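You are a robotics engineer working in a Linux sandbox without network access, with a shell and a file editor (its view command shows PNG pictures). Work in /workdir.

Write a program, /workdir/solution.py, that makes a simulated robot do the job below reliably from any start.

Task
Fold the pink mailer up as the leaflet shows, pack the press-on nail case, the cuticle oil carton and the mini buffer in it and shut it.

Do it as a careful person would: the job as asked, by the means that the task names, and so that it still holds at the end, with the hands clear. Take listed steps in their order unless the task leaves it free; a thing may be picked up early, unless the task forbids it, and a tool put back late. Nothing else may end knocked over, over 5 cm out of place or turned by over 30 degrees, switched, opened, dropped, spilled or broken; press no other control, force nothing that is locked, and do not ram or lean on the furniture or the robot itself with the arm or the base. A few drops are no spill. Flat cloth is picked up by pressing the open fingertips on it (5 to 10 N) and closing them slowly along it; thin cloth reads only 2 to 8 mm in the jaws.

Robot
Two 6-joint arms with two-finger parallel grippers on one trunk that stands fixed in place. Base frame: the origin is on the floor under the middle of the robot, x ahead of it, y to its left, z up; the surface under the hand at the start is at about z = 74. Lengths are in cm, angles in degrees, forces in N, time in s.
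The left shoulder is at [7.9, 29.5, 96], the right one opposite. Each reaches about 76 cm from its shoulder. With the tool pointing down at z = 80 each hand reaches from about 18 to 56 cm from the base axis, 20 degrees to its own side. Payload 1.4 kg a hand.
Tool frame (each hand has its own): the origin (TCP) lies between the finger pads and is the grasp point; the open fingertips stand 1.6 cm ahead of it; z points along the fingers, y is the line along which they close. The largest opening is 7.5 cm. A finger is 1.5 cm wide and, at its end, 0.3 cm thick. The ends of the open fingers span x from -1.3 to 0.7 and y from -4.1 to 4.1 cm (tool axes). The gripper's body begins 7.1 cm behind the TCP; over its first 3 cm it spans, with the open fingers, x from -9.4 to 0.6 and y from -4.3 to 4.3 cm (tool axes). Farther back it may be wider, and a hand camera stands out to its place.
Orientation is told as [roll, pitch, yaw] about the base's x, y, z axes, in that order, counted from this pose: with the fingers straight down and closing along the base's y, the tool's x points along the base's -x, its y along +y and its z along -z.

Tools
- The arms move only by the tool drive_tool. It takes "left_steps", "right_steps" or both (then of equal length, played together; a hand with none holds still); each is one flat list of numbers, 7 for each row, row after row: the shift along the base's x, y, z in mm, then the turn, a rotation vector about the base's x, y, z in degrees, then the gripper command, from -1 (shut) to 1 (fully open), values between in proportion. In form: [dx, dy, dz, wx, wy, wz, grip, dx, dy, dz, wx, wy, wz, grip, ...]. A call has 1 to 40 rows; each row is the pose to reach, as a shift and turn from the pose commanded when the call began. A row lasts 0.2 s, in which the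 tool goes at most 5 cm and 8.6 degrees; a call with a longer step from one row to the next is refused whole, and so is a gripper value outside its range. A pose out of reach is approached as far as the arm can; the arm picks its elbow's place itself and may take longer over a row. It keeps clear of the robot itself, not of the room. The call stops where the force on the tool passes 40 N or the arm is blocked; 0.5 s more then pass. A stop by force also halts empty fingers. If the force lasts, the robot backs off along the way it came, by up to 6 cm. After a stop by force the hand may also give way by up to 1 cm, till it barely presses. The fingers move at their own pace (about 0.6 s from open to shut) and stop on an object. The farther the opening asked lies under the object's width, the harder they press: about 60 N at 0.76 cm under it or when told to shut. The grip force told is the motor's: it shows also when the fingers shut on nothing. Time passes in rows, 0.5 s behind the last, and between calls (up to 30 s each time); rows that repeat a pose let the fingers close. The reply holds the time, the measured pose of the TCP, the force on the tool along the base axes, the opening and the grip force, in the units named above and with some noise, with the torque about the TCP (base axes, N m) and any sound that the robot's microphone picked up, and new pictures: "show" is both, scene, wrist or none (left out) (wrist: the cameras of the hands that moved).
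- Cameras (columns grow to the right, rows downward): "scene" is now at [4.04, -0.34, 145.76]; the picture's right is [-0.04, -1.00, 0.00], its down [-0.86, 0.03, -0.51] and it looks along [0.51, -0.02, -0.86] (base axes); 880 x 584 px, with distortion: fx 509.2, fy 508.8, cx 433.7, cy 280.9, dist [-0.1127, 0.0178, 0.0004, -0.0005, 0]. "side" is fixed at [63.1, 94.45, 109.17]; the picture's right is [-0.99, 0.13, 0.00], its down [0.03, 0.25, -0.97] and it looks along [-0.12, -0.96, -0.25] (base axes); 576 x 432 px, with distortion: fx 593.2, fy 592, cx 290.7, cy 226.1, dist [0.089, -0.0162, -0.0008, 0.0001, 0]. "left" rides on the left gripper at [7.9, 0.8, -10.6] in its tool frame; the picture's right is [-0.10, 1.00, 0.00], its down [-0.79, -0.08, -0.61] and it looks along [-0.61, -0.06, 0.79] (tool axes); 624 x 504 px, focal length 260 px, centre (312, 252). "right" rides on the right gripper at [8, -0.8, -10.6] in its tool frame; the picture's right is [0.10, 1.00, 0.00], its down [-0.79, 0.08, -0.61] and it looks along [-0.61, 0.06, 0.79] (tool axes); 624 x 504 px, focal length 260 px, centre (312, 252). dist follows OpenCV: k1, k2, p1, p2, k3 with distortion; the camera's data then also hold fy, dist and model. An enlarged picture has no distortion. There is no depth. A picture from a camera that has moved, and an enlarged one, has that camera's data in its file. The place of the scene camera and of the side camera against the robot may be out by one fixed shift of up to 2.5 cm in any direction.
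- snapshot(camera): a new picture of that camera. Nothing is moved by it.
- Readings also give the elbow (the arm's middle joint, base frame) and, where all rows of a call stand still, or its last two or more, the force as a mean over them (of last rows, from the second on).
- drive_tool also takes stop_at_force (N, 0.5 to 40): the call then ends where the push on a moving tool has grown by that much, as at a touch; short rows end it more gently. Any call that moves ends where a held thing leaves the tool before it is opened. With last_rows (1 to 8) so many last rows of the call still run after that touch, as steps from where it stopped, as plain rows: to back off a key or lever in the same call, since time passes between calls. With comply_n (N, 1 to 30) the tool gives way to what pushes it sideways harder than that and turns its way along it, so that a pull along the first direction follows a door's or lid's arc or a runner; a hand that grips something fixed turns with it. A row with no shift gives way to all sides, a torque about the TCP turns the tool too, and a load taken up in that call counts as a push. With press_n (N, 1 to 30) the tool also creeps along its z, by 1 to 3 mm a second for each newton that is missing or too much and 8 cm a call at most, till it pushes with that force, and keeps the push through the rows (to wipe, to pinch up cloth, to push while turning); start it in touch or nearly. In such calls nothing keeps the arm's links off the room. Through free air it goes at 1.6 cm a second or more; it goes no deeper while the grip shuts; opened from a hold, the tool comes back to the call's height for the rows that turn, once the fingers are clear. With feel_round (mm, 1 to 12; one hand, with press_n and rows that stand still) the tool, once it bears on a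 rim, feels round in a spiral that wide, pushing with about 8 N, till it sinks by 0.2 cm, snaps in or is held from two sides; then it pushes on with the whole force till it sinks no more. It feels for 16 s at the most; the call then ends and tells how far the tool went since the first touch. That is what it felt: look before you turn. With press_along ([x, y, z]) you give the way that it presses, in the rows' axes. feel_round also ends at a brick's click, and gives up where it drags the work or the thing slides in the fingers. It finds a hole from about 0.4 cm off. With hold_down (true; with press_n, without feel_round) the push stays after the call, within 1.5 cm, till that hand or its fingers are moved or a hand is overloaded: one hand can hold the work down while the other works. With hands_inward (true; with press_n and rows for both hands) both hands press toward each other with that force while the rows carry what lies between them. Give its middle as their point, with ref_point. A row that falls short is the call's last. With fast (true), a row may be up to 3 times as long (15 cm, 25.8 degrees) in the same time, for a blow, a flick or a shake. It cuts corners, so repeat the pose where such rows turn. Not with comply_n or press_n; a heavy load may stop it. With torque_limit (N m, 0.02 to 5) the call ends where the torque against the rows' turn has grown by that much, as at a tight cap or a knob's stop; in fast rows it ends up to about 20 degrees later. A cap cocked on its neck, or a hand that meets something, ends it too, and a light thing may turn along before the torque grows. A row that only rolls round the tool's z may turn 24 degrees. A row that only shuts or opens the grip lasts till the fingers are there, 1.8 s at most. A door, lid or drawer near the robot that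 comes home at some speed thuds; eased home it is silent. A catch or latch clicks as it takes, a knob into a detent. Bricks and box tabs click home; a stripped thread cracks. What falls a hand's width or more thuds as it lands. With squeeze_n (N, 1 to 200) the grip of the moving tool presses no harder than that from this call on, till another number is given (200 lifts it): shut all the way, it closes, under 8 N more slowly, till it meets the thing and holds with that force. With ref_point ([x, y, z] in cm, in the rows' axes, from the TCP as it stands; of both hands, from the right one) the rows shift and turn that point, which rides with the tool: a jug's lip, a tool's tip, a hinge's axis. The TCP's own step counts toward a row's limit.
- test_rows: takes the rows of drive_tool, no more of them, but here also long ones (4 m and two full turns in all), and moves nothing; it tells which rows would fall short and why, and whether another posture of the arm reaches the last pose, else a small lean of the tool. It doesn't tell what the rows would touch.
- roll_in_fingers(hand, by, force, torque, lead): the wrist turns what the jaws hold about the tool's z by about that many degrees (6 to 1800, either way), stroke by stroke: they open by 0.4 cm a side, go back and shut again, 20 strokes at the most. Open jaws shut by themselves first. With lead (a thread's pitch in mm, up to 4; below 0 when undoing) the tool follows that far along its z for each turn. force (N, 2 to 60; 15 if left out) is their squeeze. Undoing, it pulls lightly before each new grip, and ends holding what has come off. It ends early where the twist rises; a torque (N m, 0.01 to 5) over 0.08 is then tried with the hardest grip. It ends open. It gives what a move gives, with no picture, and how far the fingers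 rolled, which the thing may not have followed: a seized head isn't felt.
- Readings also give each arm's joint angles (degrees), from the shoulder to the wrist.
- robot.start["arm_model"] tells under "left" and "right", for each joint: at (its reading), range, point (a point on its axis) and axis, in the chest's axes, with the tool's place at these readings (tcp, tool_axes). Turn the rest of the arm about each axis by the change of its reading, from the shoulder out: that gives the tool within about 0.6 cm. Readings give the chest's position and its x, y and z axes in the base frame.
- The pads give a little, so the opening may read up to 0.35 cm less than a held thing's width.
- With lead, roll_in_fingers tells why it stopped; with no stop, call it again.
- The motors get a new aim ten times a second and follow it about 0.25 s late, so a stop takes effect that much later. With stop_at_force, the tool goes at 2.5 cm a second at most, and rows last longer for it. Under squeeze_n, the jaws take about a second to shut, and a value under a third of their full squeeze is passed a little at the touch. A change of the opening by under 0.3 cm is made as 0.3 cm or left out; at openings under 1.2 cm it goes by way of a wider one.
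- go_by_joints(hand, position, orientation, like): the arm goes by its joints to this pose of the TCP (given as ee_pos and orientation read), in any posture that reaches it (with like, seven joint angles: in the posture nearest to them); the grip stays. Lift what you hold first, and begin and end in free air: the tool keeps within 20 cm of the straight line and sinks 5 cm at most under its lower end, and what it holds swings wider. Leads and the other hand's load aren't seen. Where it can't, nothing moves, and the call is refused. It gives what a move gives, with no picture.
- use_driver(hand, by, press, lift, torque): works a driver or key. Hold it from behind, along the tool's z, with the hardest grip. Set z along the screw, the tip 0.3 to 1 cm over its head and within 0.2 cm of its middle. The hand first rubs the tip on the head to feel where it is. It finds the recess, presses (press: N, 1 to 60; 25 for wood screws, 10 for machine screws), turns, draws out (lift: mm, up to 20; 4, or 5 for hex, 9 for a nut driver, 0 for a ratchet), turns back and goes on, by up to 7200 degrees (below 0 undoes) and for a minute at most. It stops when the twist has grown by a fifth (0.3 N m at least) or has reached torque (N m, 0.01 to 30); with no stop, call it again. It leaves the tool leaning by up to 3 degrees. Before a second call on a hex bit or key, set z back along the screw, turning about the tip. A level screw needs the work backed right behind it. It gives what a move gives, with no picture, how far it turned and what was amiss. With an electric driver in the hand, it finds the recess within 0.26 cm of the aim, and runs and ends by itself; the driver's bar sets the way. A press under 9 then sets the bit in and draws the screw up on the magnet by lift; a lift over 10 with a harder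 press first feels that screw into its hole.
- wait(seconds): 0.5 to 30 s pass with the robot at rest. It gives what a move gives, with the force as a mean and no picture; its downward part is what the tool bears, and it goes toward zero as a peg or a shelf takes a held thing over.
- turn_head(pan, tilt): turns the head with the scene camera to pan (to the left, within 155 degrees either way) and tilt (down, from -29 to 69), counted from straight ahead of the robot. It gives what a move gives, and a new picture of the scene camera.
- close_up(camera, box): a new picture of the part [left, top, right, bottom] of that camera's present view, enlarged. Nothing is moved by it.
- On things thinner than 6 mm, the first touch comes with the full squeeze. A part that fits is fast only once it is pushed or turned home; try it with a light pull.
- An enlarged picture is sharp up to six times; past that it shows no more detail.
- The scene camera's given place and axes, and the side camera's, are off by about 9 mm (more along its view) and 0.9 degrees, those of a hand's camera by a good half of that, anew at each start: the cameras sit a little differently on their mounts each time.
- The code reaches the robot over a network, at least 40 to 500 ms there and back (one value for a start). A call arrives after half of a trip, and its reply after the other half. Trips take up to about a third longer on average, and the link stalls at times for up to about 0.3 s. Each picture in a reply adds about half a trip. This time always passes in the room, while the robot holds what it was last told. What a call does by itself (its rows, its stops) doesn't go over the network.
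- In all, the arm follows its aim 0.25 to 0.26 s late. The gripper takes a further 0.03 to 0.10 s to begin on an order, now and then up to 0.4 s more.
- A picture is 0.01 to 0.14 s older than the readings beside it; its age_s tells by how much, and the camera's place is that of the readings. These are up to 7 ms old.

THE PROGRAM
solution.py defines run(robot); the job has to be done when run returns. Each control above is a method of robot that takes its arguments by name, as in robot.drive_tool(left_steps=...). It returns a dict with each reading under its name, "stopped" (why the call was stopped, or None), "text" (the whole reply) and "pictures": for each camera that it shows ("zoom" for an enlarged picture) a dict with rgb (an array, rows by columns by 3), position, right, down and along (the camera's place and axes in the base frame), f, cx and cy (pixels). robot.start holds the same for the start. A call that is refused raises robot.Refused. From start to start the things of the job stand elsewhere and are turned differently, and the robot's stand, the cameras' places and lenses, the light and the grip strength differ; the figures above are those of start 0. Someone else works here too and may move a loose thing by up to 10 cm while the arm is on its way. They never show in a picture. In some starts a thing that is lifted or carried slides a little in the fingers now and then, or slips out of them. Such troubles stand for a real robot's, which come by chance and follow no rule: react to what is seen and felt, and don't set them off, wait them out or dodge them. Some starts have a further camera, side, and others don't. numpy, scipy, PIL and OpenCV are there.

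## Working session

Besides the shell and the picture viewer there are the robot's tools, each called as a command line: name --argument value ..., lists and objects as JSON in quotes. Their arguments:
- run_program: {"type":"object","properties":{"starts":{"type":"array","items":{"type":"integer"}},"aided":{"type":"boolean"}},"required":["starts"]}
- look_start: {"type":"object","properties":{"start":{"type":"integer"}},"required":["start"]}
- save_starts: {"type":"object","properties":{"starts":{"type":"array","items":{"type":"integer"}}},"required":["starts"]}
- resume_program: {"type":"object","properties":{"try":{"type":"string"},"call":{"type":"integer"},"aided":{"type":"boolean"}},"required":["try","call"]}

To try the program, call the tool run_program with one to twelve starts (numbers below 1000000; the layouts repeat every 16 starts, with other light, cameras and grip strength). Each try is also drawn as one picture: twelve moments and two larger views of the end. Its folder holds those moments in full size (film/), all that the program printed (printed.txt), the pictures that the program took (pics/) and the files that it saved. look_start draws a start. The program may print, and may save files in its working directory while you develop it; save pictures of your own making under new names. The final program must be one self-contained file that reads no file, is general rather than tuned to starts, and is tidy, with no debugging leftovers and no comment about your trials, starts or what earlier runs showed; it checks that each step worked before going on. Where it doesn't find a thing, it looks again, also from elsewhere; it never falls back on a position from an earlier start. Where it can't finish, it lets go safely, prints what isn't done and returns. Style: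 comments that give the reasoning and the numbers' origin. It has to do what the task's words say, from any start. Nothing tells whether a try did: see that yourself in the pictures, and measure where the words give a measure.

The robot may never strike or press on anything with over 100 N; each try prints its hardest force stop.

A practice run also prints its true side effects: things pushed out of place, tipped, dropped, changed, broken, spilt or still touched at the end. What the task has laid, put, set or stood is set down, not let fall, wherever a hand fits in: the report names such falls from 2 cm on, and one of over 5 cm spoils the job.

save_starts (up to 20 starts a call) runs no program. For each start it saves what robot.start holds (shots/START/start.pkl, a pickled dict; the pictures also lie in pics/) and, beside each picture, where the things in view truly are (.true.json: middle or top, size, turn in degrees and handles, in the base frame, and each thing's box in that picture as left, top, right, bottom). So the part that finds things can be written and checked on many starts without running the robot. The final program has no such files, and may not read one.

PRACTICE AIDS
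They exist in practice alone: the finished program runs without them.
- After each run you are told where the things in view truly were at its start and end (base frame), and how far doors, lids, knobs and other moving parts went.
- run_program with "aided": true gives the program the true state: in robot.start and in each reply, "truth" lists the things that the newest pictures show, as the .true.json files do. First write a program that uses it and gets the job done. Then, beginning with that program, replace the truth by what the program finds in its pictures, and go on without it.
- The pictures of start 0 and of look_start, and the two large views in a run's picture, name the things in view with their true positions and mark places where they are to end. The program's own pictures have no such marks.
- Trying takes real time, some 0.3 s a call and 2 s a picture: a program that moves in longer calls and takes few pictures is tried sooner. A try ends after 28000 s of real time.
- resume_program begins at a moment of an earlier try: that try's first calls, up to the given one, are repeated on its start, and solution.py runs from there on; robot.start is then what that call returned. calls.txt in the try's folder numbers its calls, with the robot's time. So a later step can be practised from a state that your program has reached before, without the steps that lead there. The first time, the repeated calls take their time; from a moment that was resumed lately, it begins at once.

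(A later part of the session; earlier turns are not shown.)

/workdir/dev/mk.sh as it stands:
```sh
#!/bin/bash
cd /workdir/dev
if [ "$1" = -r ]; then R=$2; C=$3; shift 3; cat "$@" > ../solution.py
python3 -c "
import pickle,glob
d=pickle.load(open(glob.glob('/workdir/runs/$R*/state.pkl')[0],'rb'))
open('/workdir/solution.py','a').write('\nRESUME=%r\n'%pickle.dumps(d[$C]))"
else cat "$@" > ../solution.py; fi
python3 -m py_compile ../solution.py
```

```bash
cd /workdir; ls; ls src; wc -l src/*.py; cat src/mk.sh
```

```text
__pycache__
dev
pics
runs
shots
solution.py
src
start0
v
a_geo.py
b_arm.py
c_rig.py
d_model.py
e.py
e_see.py
f_plan.py
fmap.py
g_ways.py
h_job.py
i_fold.py
lib.py
mk.sh
sub.py
t.py
x1.py
x2.py
z_debug.py
   84 src/a_geo.py
  105 src/b_arm.py
  142 src/c_rig.py
  119 src/d_model.py
    9 src/e.py
  173 src/e_see.py
  165 src/f_plan.py
   13 src/fmap.py
  285 src/g_ways.py
  109 src/h_job.py
  236 src/i_fold.py
   29 src/lib.py
    4 src/sub.py
    3 src/t.py
   11 src/x1.py
   13 src/x2.py
   81 src/z_debug.py
 1581 total
#!/bin/bash
# mk.sh [-r RUN CALL] extra files...   (core files a_..p_ are always included)
cd /workdir/src
R=; if [ "$1" = -r ]; then R=$2; C=$3; shift 3; fi
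cat [a-p]_*.py "$@" > ../solution.py
[ -n "$R" ] && python3 -c "
import pickle,glob
d=pickle.load(open(glob.glob('/workdir/runs/$R*/state.pkl')[0],'rb'))
open('/workdir/solution.py','a').write('\nRESUME=%r\n'%d[$C])"
python3 -m py_compile ../solution.py
```

```bash
cd /workdir/src; cat a_geo.py b_arm.py c_rig.py
```

```text
from collections import namedtuple
from itertools import product

import cv2
import numpy as np
from scipy.optimize import least_squares
from scipy.spatial.transform import Rotation

# ---------------------------------------------------------------- geometry (cm, degrees, N)

TABLE = 74.0
UP, ZERO = np.array([0.0, 0.0, 1.0]), np.zeros(3)
HANDS = ('left', 'right')
OTHER = {'left': 'right', 'right': 'left'}


def vec(*a):
    return np.array(a[0] if len(a) == 1 else a, float)


def norm(v):
    return np.linalg.norm(v, axis=-1)


def unit(v):
    return vec(v) / (norm(v)[..., None] + 1e-12)


def dot(a, b):
    return (a * b).sum(-1)


def cos(deg):
    return np.cos(np.radians(deg))


def sin(deg):
    return np.sin(np.radians(deg))


def atan2(y, x):
    return np.degrees(np.arctan2(y, x))


def wrap(deg, period=360):
    return (deg + period / 2) % period - period / 2


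def spin(w):
    """The rotation matrix of a rotation vector."""
    return Rotation.from_rotvec(w, degrees=True).as_matrix()


def rot(axis, deg):
    return spin(unit(axis) * deg)


def rotvec(R):
    return Rotation.from_matrix(R).as_rotvec(degrees=True)


def axes(z, x):
    """Tool axes with the fingers along z and the camera's side as near to x as can be."""
    z = unit(z)
    x = unit(x - z * dot(x, z)[..., None])
    return np.stack([x, np.cross(z, x), z], -1)


def project(cam, P):
    P = np.atleast_2d(P) - cam['position']
    depth = P @ cam['along']
    x, y = P @ cam['right'] / depth, P @ cam['down'] / depth
    if 'dist' in cam:
        k1, k2, p1, p2, k3 = cam['dist']
        r = x * x + y * y
        k = 1 + k1 * r + k2 * r * r + k3 * r ** 3
        x, y = x * k + 2 * p1 * x * y + p2 * (r + 2 * x * x), y * k + p1 * (r + 2 * y * y) + 2 * p2 * x * y
    return np.stack([cam['f'] * x + cam['cx'], cam.get('fy', cam['f']) * y + cam['cy']], -1)


class Failed(Exception):
    """A step did not work; the text says which."""


# ---------------------------------------------------------------- the arms

# Link lengths and joint ranges as robot.start['arm_model'] gives them; the left arm mirrors the right.
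MIRROR = {'right': 1, 'left': -1}
FOOT = {'right': vec(6, -30, 96), 'left': vec(6, 30, 96)}
UPPER_ARM, FOREARM, FOREARM_BEND, WRIST = 26.4, 25.22, 13.76, 7.39
TCP_FROM_WRIST = vec(4.39, 0, 16.63)
RANGES = vec([(-148, 173), (-88, 118), (2, 175), (-88, 88), (2, 178), (-118, 118)])
STIFFNESS = vec(75, 75, 78, 12, 13, 12)  # N m a radian: the joints' torque over their lag while the hand presses
TIP = 1.6
WIDE = 7.5


def arm_plane(azimuth):
    """The way out from the shoulder, and the way across the arm's plane."""
    out = np.stack([cos(azimuth), sin(azimuth), 0 * azimuth], -1)
    return out, np.cross(UP, out)


def dipped(out, deg):
    return out * cos(deg)[..., None] - UP * sin(deg)[..., None]


def ik(hand, P, R):
    """Joint angles for TCP poses, the degrees left to the nearest limit, and shoulder, elbow and wrist joints."""
    wrist = P - R @ TCP_FROM_WRIST
    azimuth = atan2(wrist[..., 1] - FOOT[hand][1], wrist[..., 0] - FOOT[hand][0])
    out, across = arm_plane(azimuth)
    x, z = R[..., 0], R[..., 2]
    pitch = atan2(-z[..., 2], dot(z, out))
    swing = np.degrees(np.arcsin(np.clip(dot(z, across), -1, 1)))
    shoulder, knuckle = FOOT[hand] + 2 * out, wrist - WRIST * dipped(out, pitch)
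    span = norm(knuckle - shoulder)

    def angle_between(a, b, opposite):
        return np.degrees(np.arccos(np.clip((a * a + b * b - opposite ** 2) / (2 * a * b), -1, 1)))
    q2 = 90 - atan2((knuckle - shoulder)[..., 2], dot(knuckle - shoulder, out)) - angle_between(UPPER_ARM, span, FOREARM)
    q3 = 180 - angle_between(UPPER_ARM, FOREARM, span) + FOREARM_BEND
    x0, m = -dipped(out, pitch - 90), MIRROR[hand]
    q = np.stack([m * azimuth, q2, q3, pitch - q2 - q3 + 90, 90 - m * swing, m * atan2(dot(np.cross(x0, x), z), dot(x0, x))], -1)
    # A straight elbow is a limit too: a centimetre of reach left counts as 8 degrees.
    margin = np.minimum(np.minimum(q - RANGES[:, 0], RANGES[:, 1] - q).min(-1), 8 * (UPPER_ARM + FOREARM - span))
    return q, margin, (shoulder, shoulder + UPPER_ARM * dipped(out, q2 - 90), knuckle, wrist)


def fk(hand, q):
    m = MIRROR[hand]
    out, across = arm_plane(m * q[..., 0])
    forearm = q[..., 1] + q[..., 2] - 90
    pitch, swing, roll = forearm + q[..., 3], (m * (90 - q[..., 4]))[..., None], m * q[..., 5:]
    wrist = (FOOT[hand] + 2 * out + UPPER_ARM * dipped(out, q[..., 1] - 90)
             + FOREARM * dipped(out, forearm - FOREARM_BEND) + WRIST * dipped(out, pitch))
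    z, x0 = dipped(out, pitch) * cos(swing) + across * sin(swing), -dipped(out, pitch - 90)
    R = axes(z, x0 * cos(roll) + np.cross(z, x0) * sin(roll))
    return wrist + R @ TCP_FROM_WRIST, R


def give(hand, q, push):
    """By how many degrees the joints yield when the fingertips push with a force."""
    P, R = fk(hand, q[..., None, :] + 0.1 * np.eye(7, 6))
    tips = P + TIP * R[..., 2]
    levers = (tips[..., :6, :] - tips[..., 6:, :]) / 100 / np.radians(0.1)
    return np.degrees(dot(levers, push[..., None, :]) / STIFFNESS)


def hand_balls():
    """Balls that fill a hand, as the pictures show it: x, y, z, radius, and the side to which each opens."""
    # A finger is a plate that widens at 45 degrees away from the camera, toward its 'heel', and thickens to 2.4 cm.
    # Along its rim the balls lie so close that no card fits between them.
    plate = [(.4, 1.4), (.35, .6), (.25, -.35), (.15, -1.45), (0, -2.9), (-.4, -4.9),
             (-.45, 1.4), (-.95, .85), (-1.5, .2), (-2.15, -.55), (-2.85, -1.35), (-3.55, -2.3), (-4.6, -3.5), (-6.4, -4.7), (-8.6, -5.4),
             (-1.7, -2.4), (-2.6, -4.4)]
    radii = np.interp([-z for _, z in plate], (-1.6, 1.2, 5.5), (.18, .38, 1.2))
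    balls = [(x, s * r, z, r, s) for (x, z), r in zip(plate, radii) for s in (-1, 1)]
    fingers = len(balls)
    balls += [(x, y, -7.5, 1.4, 0) for x in (-.7, -3.3, -5.9, -8.5) for y in (-3, -1, 1, 3)]
    balls += [(-4.4, 0, z, 3, 0) for z in (-10.5, -13, -15.5, -18)]
    balls += [(8.5, 0, -12, 2.3, 0), (5, 0, -12.4, .9, 0), (3, 0, -12.4, .9, 0), (1, 0, -12.4, .9, 0)]
    return vec(balls), fingers


BALLS, FINGER_BALLS = hand_balls()


def body(hand, P, R, opening):
    """Middles and radii of balls that fill hand and arm, and the degrees left to the joints' limits."""
    _, margin, (shoulder, elbow, knuckle, wrist) = ik(hand, P, R)
    local = BALLS[:, :3] + (np.asarray(opening)[..., None] * BALLS[:, 4] / 2)[..., None] * vec(0, 1, 0)
    back = unit(np.cross(wrist - knuckle, np.cross(UP, wrist - FOOT[hand])))
    arm = [wrist + 5.5 * back, knuckle + 4 * back] + [knuckle + (elbow - knuckle) * k for k in np.linspace(0, 1, 6)]
    arm.append((shoulder + elbow) / 2)
    X = np.concatenate([P[..., None, :] + local @ np.swapaxes(R, -1, -2), np.stack(arm, -2)], -2)
    return X, np.r_[BALLS[:, 3], 3.4, 3.4, 4.2, 4.2, 4.4, 4.6, 5, 5.5, 5.5], margin


def fingertip(R, opening, toward):
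    """From the TCP to the end of the gripping face of the finger that is farther toward a direction."""
    return R[..., 2] * TIP + R[..., 1] * (np.sign(dot(R[..., 1], toward)) * opening / 2)[..., None]


def corner_drop(R):
    """How far the lower corner of a leaning finger's 1.2 cm wide end lies under its middle."""
    return 0.6 * np.abs(R[..., 2, 0])[..., None] * UP


# ---------------------------------------------------------------- moving

# Friction stops each joint this far short of its aim (read off aim and arrival in free moves, less a sixth).
SLACK = vec(0.28, 1.15, 0.85, 1.1, 1.0, 0.9)
# A pose to reach (None keeps the last), the force of the fingertips there, and the mailer as it then is.
Step = namedtuple('Step', 'p R jaws push mailer', defaults=(None, None, None, ZERO, None))


def in_small_steps(steps):
    """The same path with a step about every millimetre."""
    path = [steps[0]]
    for a, b in zip(steps, steps[1:]):
        turn, n = rotvec(b.R @ a.R.T), int(10 * norm(b.p - a.p)) + 1
        path += [Step(a.p + k * (b.p - a.p), spin(k * turn) @ a.R, a.jaws + k * (b.jaws - a.jaws), a.push + k * (b.push - a.push), b.mailer)
                 for k in np.arange(1, n + 1) / n]
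    return path


class Hand:
    """What is known of one hand. Poses are true ones: readings put right by what its camera last saw."""

    def __init__(self, name, reading):
        self.name = name
        self.shift, self.turn = np.zeros(3), np.eye(3)
        self.mounts = []
        self.holding = None
        self.read(reading)
        self.jaws = self.opening
        self.resume()

    def read(self, reading):
        turned = Rotation.from_euler('xyz', reading[self.name + '_orientation'], degrees=True).as_matrix()
        self.raw = vec(reading[self.name + '_ee_pos']), turned @ np.diag([-1.0, 1.0, -1.0])
        self.opening = reading[self.name + '_opening']
        self.force = vec(reading[self.name + '_ft_force'])

    def resume(self):
        """After a stop the robot's aim is where the hand is."""
        self.joints, self.heading, self.push = ik(self.name, *self.raw)[0], np.zeros(6), ZERO

    @property
    def pose(self):
        return self.raw[0] + self.shift, self.turn @ self.raw[1]

    @property
    def aim(self):
        p, R = fk(self.name, self.joints)
        return p + self.shift, self.turn @ R

    def command(self, p, R, push):
        q = ik(self.name, p - self.shift, self.turn.T @ R)[0]
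        self.heading = np.clip(self.heading + (q - self.joints) / 0.15, -1, 1)
        self.joints, self.push = q, push
        return self.commanded()

    def commanded(self):
        """Each joint is led by its slack and by what it yields to the push, so that the hand keeps its pose."""
        return fk(self.name, self.joints + SLACK * self.heading + give(self.name, self.joints, self.push))


class Rig:
    """The robot's calls, and the newest readings."""

    def __init__(self, robot):
        self.robot = robot
        self.hands = {name: Hand(name, robot.start) for name in HANDS}
        self.reply = robot.start

    def call(self, name, **args):
        self.reply = getattr(self.robot, name)(**args)
        for hand in self.hands.values():
            if hand.name + '_ee_pos' in self.reply:
                hand.read(self.reply)
        return self.reply

    def picture(self, camera):
        return self.call('snapshot', camera=camera)['pictures'][camera]

    def move(self, name, steps, stride=2.5, rest=0, **options):
        """Drive through steps, by stride cm a row at most; 3.5 N of push are a centimetre. True if nothing stopped the hand."""
        hand = self.hands[name]
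        rows = [(*hand.commanded(), 0)]
        for step in steps:
            (p, R), push = hand.aim, hand.push
            shift, turn = (ZERO if step.p is None else step.p - p), (ZERO if step.R is None else rotvec(step.R @ R.T))
            hand.jaws = hand.jaws if step.jaws is None else step.jaws
            n = int(max(norm(shift + (step.push - push) / 3.5) / stride, norm(turn) / 7) - 1e-3) + 1
            for k in np.arange(1, n + 1) / n:
                (a, Ra, _), (b, Rb) = rows[-1], hand.command(p + shift * k, spin(turn * k) @ R, push + (step.push - push) * k)
                w = rotvec(Rb @ Ra.T)
                parts = int(max(norm(b - a) / 4.9, norm(w) / 8.5)) + 1
                rows += [(a + (b - a) * j, spin(w * j) @ Ra, hand.jaws) for j in np.arange(1, parts + 1) / parts]
        rows += rows[-1:] * rest
        for first in range(0, len(rows) - 1, 40):
            p0, R0, _ = rows[first]
            numbers = [float(v) for p, R, jaws in rows[first + 1:first + 41]
                       for v in (*(10 * (p - p0)), *rotvec(R @ R0.T), np.clip(2 * jaws / WIDE - 1, -1, 1))]
            reply = self.call('drive_tool', **{name + '_steps': numbers}, **options)
            if reply['stopped'] or 'out of reach' in reply['text']:
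                hand.resume()
                return False
        return True

    def go(self, name, p=None, R=None, jaws=None, push=ZERO, **options):
        return self.move(name, [Step(p, R, jaws, push)], **options)

    def follow(self, name, steps, pace=1.3, most=4.5):
        """Work along a path against a load that is only roughly known. True if the hand got to its end.

        The aim gains a pace with each call, but in the direction that the path has where the lagging hand truly is.
        """
        hand, path = self.hands[name], in_small_steps(steps)
        P = vec([step.p for step in path])
        along = np.r_[0, np.cumsum(norm(np.diff(P, axis=0)))]
        tangents, i, lag, aside = unit(np.gradient(P, axis=0)), 0, 0.0, np.zeros(3)
        while along[-1] - along[i] > 0.25:
            k = min(np.searchsorted(along, along[i] + pace), len(P) - 1)
            step = path[k]._replace(p=P[k] + lag * tangents[k] + aside, jaws=max(path[i].jaws, path[k].jaws))
            if lag > most or not self.move(name, [step], stride=0.7):
                return False
            i += np.argmin(norm(P[i:k + 25] - hand.pose[0]))
            lag += max(along[k] - along[i], 0.3) if k == len(P) - 1 else along[k] - along[i]
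            aside += 0.6 * (P[i] - hand.pose[0])
            aside -= tangents[i] * (aside @ tangents[i])
            aside *= min(1, 2.5 / (norm(aside) + 1e-9))
            self.trace(name, path[i], lag, norm(aside))
        return True

    def trace(self, *a):
        pass

    def settle(self, name, step, within=0.2, tries=2):
        """Add what the hand still lacks of a pose to its aim."""
        hand = self.hands[name]
        for _ in range(tries):
            p, R = hand.pose
            error = rotvec(step.R @ R.T)
            if norm(step.p - p) < within and norm(error) < 2.5:
                break
            self.go(name, hand.aim[0] + 0.9 * (step.p - p), spin(0.7 * error) @ hand.aim[1], push=hand.push)
```

```bash
cd /workdir/src; cat d_model.py e_see.py
```

```text
# ---------------------------------------------------------------- the mailer

CARD = 0.3


def blank():
    """Panel -> (parent, a point of its crease, the way out from it, outline), measured on the flat blank.

    u runs to the right and v to the back, from the middle of the base.
    """
    def box(u0, u1, v0, v1):
        return [(u0, v0), (u1, v0), (u1, v1), (u0, v1)]
    tuck = [(-8.17, 23.6), (8.17, 23.6), (8.17, 27.5), (6.4, 29.3), (-6.4, 29.3), (-8.17, 27.5)]
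    ear = [(9.5, 6.1), (14.95, 6.1), (14.95, 10.3), (12.35, 11.75), (9.5, 11.75)]
    wing = [(8.73 + 5.27 * k, 12.4 + 5.0 * k ** 1.8) for k in np.linspace(0, 1, 6)] + [(14, 21.1), (8.73, 23)]
    inner = [(16.82, -5.6), (22.85, -5.3), (22.85, 5.3), (16.82, 5.6)]
    panels = {'base': (None, (0, 0), (1, 0), box(-9.82, 9.82, -5.9, 5.9)),
              'front': ('base', (0, -5.9), (0, -1), box(-9.48, 9.48, -12.2, -5.9)),
              'back': ('base', (0, 5.9), (0, 1), box(-9.48, 9.48, 5.9, 12.2)),
              'lid': ('back', (0, 12.2), (0, 1), box(-8.73, 8.73, 12.2, 23.6)),
              'tuck': ('lid', (0, 23.6), (0, 1), tuck)}
    for side, s in (('R', 1), ('L', -1)):
        for name, parent, crease, outline in (('fear', 'front', 9.5, [(u, -v) for u, v in ear]), ('bear', 'back', 9.5, ear),
                                              ('wing', 'lid', 8.73, wing), ('outer', 'base', 9.82, box(9.82, 16.12, -5.9, 5.9)),
                                              ('top', 'outer' + side, 16.12, box(16.12, 16.82, -5.6, 5.6)),
                                              ('inner', 'top' + side, 16.82, inner)):
            panels[name + side] = parent, (s * crease, 0), (s, 0), [(s * u, v) for u, v in outline]
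    return panels


def half_planes(outline):
    """Inward normals and offsets of a convex outline's sides."""
    P = vec(outline)
    N = unit((np.roll(P, -1, 0) - P)[:, ::-1] * (-1, 1))
    N *= np.sign(dot(P.mean(0) - P, N))[:, None]
    return N.T, dot(P, N)


PANELS = blank()
SIDES = {name: half_planes(panel[3]) for name, panel in PANELS.items()}
SIGN = {'R': 1, 'L': -1}


def springs_back_to(bend):
    """The angle at which a crease rests after it was bent this far (a line through measured pairs)."""
    return 0.62 * max(bend - 14, 0)


def bend_for(rest):
    return rest / 0.62 + 14


def crease_torque(length, bend, rest=0):
    """N cm that hold a crease of this length at an angle: elastic near its rest, and softer where it yields."""
    return 0.028 * length * min(bend - rest, bend - springs_back_to(bend))


class Mailer:
    """The middle and turn of the base, and the angle of every crease; the base's is how far it is rocked back."""

    def __init__(self, centre, yaw, **angles):
        self.centre, self.yaw = vec(centre[0], centre[1], TABLE), yaw
        self.angle = {name: angles.get(name, 0.0) for name in PANELS}
        self.R = rot(UP, yaw)
        self.u, self.v = self.R[:, 0], self.R[:, 1]
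        rocked = self.R @ rot((-1, 0, 0), self.angle['base'])
        self.frames = {'base': (rocked, self.at(0, 5.9, CARD / 2) - 5.9 * rocked[:, 1])}

    def but(self, **angles):
        return Mailer(self.centre, self.yaw, **{**self.angle, **angles})

    def moved(self, centre, yaw):
        return Mailer(centre, yaw, **self.angle)

    def at(self, u, v, z=0.0):
        return self.centre + self.R @ vec(u, v, z)

    def local(self, p):
        return (p - self.centre) @ self.R

    def frame(self, name):
        """Turn and shift that take a panel from the flat blank to where it is."""
        if name not in self.frames:
            parent, crease, out, _ = PANELS[name]
            R, t = self.frame(parent)
            Q = R @ rot((out[1], -out[0], 0), self.angle[name])
            self.frames[name] = Q, t + (R - Q) @ vec(*crease, 0)
        return self.frames[name]

    def on(self, name, uv, over=0.0):
        """Where points of the blank are, so far over the middle of the card."""
        R, t = self.frame(name)
        return t + vec(uv) @ R[:, :2].T + over * R[:, 2]

    def across(self, name):
        """The way from a panel's crease to its free edge, and the way that it faces."""
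        R = self.frame(name)[0]
        return R @ vec(*PANELS[name][2], 0), R[:, 2]

    def crease(self, name):
        """A point of a panel's crease, the way out from it on the flat, and the way that the panel first rises."""
        parent, point, out, _ = PANELS[name]
        R = self.frame(parent)[0]
        return self.on(parent, point), R @ vec(*out, 0), R[:, 2]

    def outline(self, name):
        return self.on(name, PANELS[name][3])

    def beside(self, name, X):
        """How far points lie outside a panel's outline (below 0: inside), and how far over its middle."""
        R, t = self.frame(name)
        L, (N, offset) = (X - t) @ R, SIDES[name]
        return (offset - L[..., :2] @ N).max(-1), L[..., 2]

    def gap(self, name, X):
        outside, over = self.beside(name, X)
        return np.hypot(np.maximum(outside, 0), over) - CARD / 2


# ---------------------------------------------------------------- seeing the mailer

def edge_samples(pitch=0.7):
    """Points along the blank's cut edges and creases: panel's number, place, direction, and 1 on a crease."""
    rows = []
    for k, (name, (parent, crease, out, outline)) in enumerate(PANELS.items()):
        for a, b in zip(vec(outline), np.roll(outline, -1, 0)):
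            def along(point, way):
                return abs((a - point) @ way) + abs((b - point) @ way) < 0.02
            if not any(child[0] == name and along(*child[1:3]) for child in PANELS.values()):
                n = max(1, round(norm(b - a) / pitch))
                rows += [(k, *(a + (b - a) * (i + .5) / n), *unit(b - a), bool(parent) and along(crease, out)) for i in range(n)]
    return vec(rows)


def carried_by(name):
    return {name}.union(*[carried_by(child) for child, panel in PANELS.items() if panel[0] == name])


SAMPLES = edge_samples()
MOVES_WITH = {name: np.isin(SAMPLES[:, 0], [list(PANELS).index(n) for n in carried_by(name)]) for name in PANELS}


def card_depth(mailer, eye, X):
    """Where the rays from the eye through X first meet card, as a share of the way to X (inf: nowhere)."""
    first = np.full(len(X), np.inf)
    for name, (N, offset) in SIDES.items():
        R, t = mailer.frame(name)
        start, rays = (eye - t) @ R, (X - eye) @ R
        k = (np.sign(start[2]) * CARD / 2 - start[2]) / (rays[:, 2] + 1e-9)
        hit = (k > 0) & ((start[:2] + k[:, None] * rays[:, :2]) @ N > offset).all(1)
        first = np.where(hit, np.minimum(first, k), first)
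    return first


def colours(rgb, blur=0.9):
    """Pinkness, yellowness and lightness. As logarithms they change by a mere constant with light and colour cast."""
    r, g, b = np.moveaxis(np.log(cv2.GaussianBlur(rgb.astype(np.float32), (0, 0), blur) + 12), -1, 0)
    return r + b - 2 * g, r - b, (r + g + b) / 3


class View:
    """A picture made ready for fitting. turn (about the pivot) and shift put its camera's place right."""

    def __init__(self, picture, pivot=None, balls=()):
        self.given, self.rgb = picture, picture['rgb']
        self.pivot = picture['position'] if pivot is None else pivot
        self.turn, self.shift = np.eye(3), np.zeros(3)
        self.pink, _, self.light = colours(self.rgb)
        self.blind = np.zeros_like(self.pink)
        ring = np.outer(cos(np.arange(0, 360, 30)), picture['right']) + np.outer(sin(np.arange(0, 360, 30)), picture['down'])
        for X, r in balls:
            ray = X - picture['position']
            if ray @ picture['along'] > max(0.45 * norm(ray), r):
                cv2.fillConvexPoly(self.blind, np.int32(project(picture, X + 1.15 * r * ring)), 1)

    @property
    def camera(self):
        return {**self.given, 'position': self.pivot + self.turn @ (self.given['position'] - self.pivot) + self.shift,
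                **{k: self.turn @ self.given[k] for k in ('right', 'down', 'along')}}

    def edges(self, mailer):
        """The model's edges in sight: sample, place, pixel, normal in the picture (off the card), and if on the outline."""
        cam = self.camera
        eye, (X, T) = cam['position'], np.zeros((2, len(SAMPLES), 3))
        for k, name in enumerate(PANELS):
            (R, t), i = mailer.frame(name), SAMPLES[:, 0] == k
            X[i] = t + SAMPLES[i, 1:3] @ R[:, :2].T + R[:, 2] * np.sign((eye - t) @ R[:, 2]) * CARD / 2
            T[i] = SAMPLES[i, 3:5] @ R[:, :2].T
        px = project(cam, X)
        i = np.flatnonzero((unit(X - eye) @ cam['along'] > 0.45) & (px > 4).all(1) & (px + 5 < self.pink.shape[::-1]).all(1))
        X, T, px = X[i], T[i], px[i]
        side = unit(np.cross(X - eye, T))
        here, one, other = card_depth(mailer, eye, np.r_[X, X + side * .45, X - side * .45]).reshape(3, -1)
        seen = (here > 1 - 0.35 / norm(X - eye)) & np.isfinite(np.minimum(one, other))
        side *= np.where(np.isfinite(other), 1, -1)[:, None]
        N = unit((project(cam, X + T * .1) - px)[:, ::-1] * (-1, 1))
        N *= np.sign(dot(project(cam, X + side * .1) - px, N))[:, None]
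        return i[seen], X[seen], px[seen], N[seen], np.isinf(np.maximum(one, other))[seen]

    def evidence(self, px, N, rim, reach, step, half):
        """How much like the expected edge the picture looks (0 to 1) at each offset along the normals; nan where hidden."""
        k = max(2, round(half / step))
        offsets = np.arange(-reach - k, reach + k + 1) * step

        def profile(image, slides=(-.7, 0, .7), border=cv2.BORDER_REPLICATE):
            lines = [px[:, None] + N[:, None] * offsets[:, None] + N[:, None, ::-1] * (-s * k * step, s * k * step) for s in slides]
            return np.mean([cv2.remap(image, np.float32(m), None, cv2.INTER_LINEAR, borderMode=border, borderValue=1) for m in lines], 0)

        def change(values, by):
            return values[:, k - by:len(offsets) - k - by] - values[:, k + by:len(offsets) - k + by]
        pink, light = profile(self.pink), profile(self.light)
        # The outline is where the pink ends; an edge in front of other card is a step or a dark line in the lightness.
        furrow = (light[:, :-2 * k] + light[:, 2 * k:]) / 2 - light[:, k:-k]
        line = np.maximum(np.abs(change(light, 1)) / .16, furrow / .08) * (np.abs(change(pink, k)) < .25)
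        strength = np.maximum(np.where(rim[:, None], change(pink, k // 2) / .09, line), 0) ** 2
        likeness = strength / (1 + strength) * np.where(rim, 1, .6)[:, None]
        return np.where(profile(self.blind, (0,), cv2.BORDER_CONSTANT)[:, k:-k] < .01, likeness, np.nan)


def best_offsets(J, likeness, prior, wide, rng):
    """The changes z (in units of their spread) that bring the edges, which move by J z, onto what looks like them."""
    n, rows, z = likeness.shape[1] // 2, np.arange(len(J)), np.zeros(J.shape[1])
    cover = np.eye(len(z))
    for blur in (6, 5, 4, 3, 2.5, 2) if wide else ():
        soft = cv2.GaussianBlur(cv2.dilate(np.float32(likeness), np.ones((1, int(blur) * 2 - 1))), (31, 1), blur / 1.5)
        soft, Z = np.pad(soft, ((0, 0), (1, 1)), constant_values=.1), rng.multivariate_normal(z, cover, 1500)
        score = soft[rows, np.clip(np.rint(Z @ J.T) + n + 1, 0, 2 * n + 2).astype(int)].sum(1) - 1.5 * dot(Z + prior, Z + prior)
        best = Z[np.argsort(-score)[:60]]
        z, cover = best.mean(0), np.cov(best.T) * 1.3 + 1e-4 * np.eye(len(z))
    offsets = np.arange(-n, n + 1)
    for width in np.geomspace(min(6, n / 2.5), 1.5, 8):
        near = np.exp(-.5 * ((offsets - (J @ z)[:, None]) / width) ** 2)
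        pull = near * likeness ** 2
        aim = pull @ offsets / (pull.sum(1) + 1e-9)
        weight = pull.sum(1) / (pull.sum(1) + 0.05 * near.sum(1) + 1e-9) / (4 * max(width, 2) ** 2)
        H = J.T @ (J * weight[:, None]) + np.eye(len(z))
        z = np.linalg.solve(H, J.T @ (weight * aim) - prior)
    return z, np.sqrt(np.diag(np.linalg.inv(H)))


def fit(view, mailer, turn=0, shift=0, place=0, yaw=0, reach=2.5, **creases):
    """Fit the camera, the base and the creases to a picture; the arguments tell how unsure each is.

    Gives the mailer, the share of its outline that was found, and how unsure the creases still are.
    """
    spread = vec([turn] * 3 + [shift] * 3 + [place] * 2 + [yaw] + list(creases.values())) + 1e-3
    total, rng = 0 * spread, np.random.default_rng(0)
    for search in (reach, 1.0, 0.4):
        i, X, px, N, rim = view.edges(mailer)
        if len(i) < 12:
            return mailer, 0.0, creases
        cam = view.camera
        scale = cam['f'] / np.median((X - cam['position']) @ cam['along'])
        step = max(0.6, 0.06 * scale)
        n = int(search * scale / step) + 2
        likeness = view.evidence(px, N, rim, n, step, 0.25 * scale)
        G = np.stack([dot(project(cam, X + e * .05) - px, N) / .05 for e in np.eye(3)], 1) / step

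        def about(point):
            return np.radians(np.cross(X - point, G))
        J = [-about(view.pivot + view.shift), -G, G[:, :2], about(mailer.centre)[:, 2:]]
        for name in creases:
            point, out, up = mailer.crease(name)
            J.append((about(point) @ np.cross(out, up) * MOVES_WITH[name][i])[:, None])
        J = np.hstack(J) * spread
        z, left = best_offsets(J, np.nan_to_num(likeness, nan=.1), total / spread, search > 1.5, rng)
        d = z * spread
        total += d
        view.turn, view.shift = spin(d[:3]) @ view.turn, view.shift + d[3:6]
        mailer = mailer.moved(mailer.centre[:2] + d[6:8], mailer.yaw + d[8])
        mailer = mailer.but(**{name: mailer.angle[name] + a for name, a in zip(creases, d[9:])})
    found = likeness[np.arange(len(i)), np.clip(np.rint(J @ z) + n, 0, 2 * n).astype(int)][rim]
    return mailer, (found > .4).sum() / max(np.isfinite(found).sum(), 12), dict(zip(creases, (left * spread)[9:]))


def mount_error(picture, p, R, opening):
    """The shift of a hand's camera (tool axes) that puts the open fingertips where it shows them; None if unclear."""
    tips, found = p + vec([(0.6, s * (opening / 2 + .15), TIP) for s in (-1, 1)]) @ R.T, []
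    red = cv2.GaussianBlur(picture['rgb'][..., 0].astype(np.float32), (0, 0), 0.7)
    for x, y in np.int32(project(picture, tips)):
        window = red[y - 30:y + 45, x - 30:x + 30]
        ground, finger = np.median(window[:8]), np.percentile(window, 5)
        dark = cv2.morphologyEx(np.uint8(window < .55 * finger + .45 * ground), cv2.MORPH_OPEN, np.ones((3, 3)))
        n, labels = cv2.connectedComponents(dark)
        rows, columns = np.nonzero(labels == 1 + np.argmax(np.bincount(labels[-1], minlength=n + 1)[1:]))
        if ground < 1.7 * finger + 10 or len(rows) < 100 or rows.min() < 3 or (rows <= rows.min() + 3).sum() > 45:
            return None
        found.append((x - 30 + columns[rows <= rows.min() + 2].mean(), y - 30.5 + rows.min()))
    best = least_squares(lambda d: (project({**picture, 'position': picture['position'] + R @ d}, tips) - found).ravel(), np.zeros(3))
    return best.x if np.abs(best.fun).max() < 2.5 and norm(best.x) < 2 else None
```

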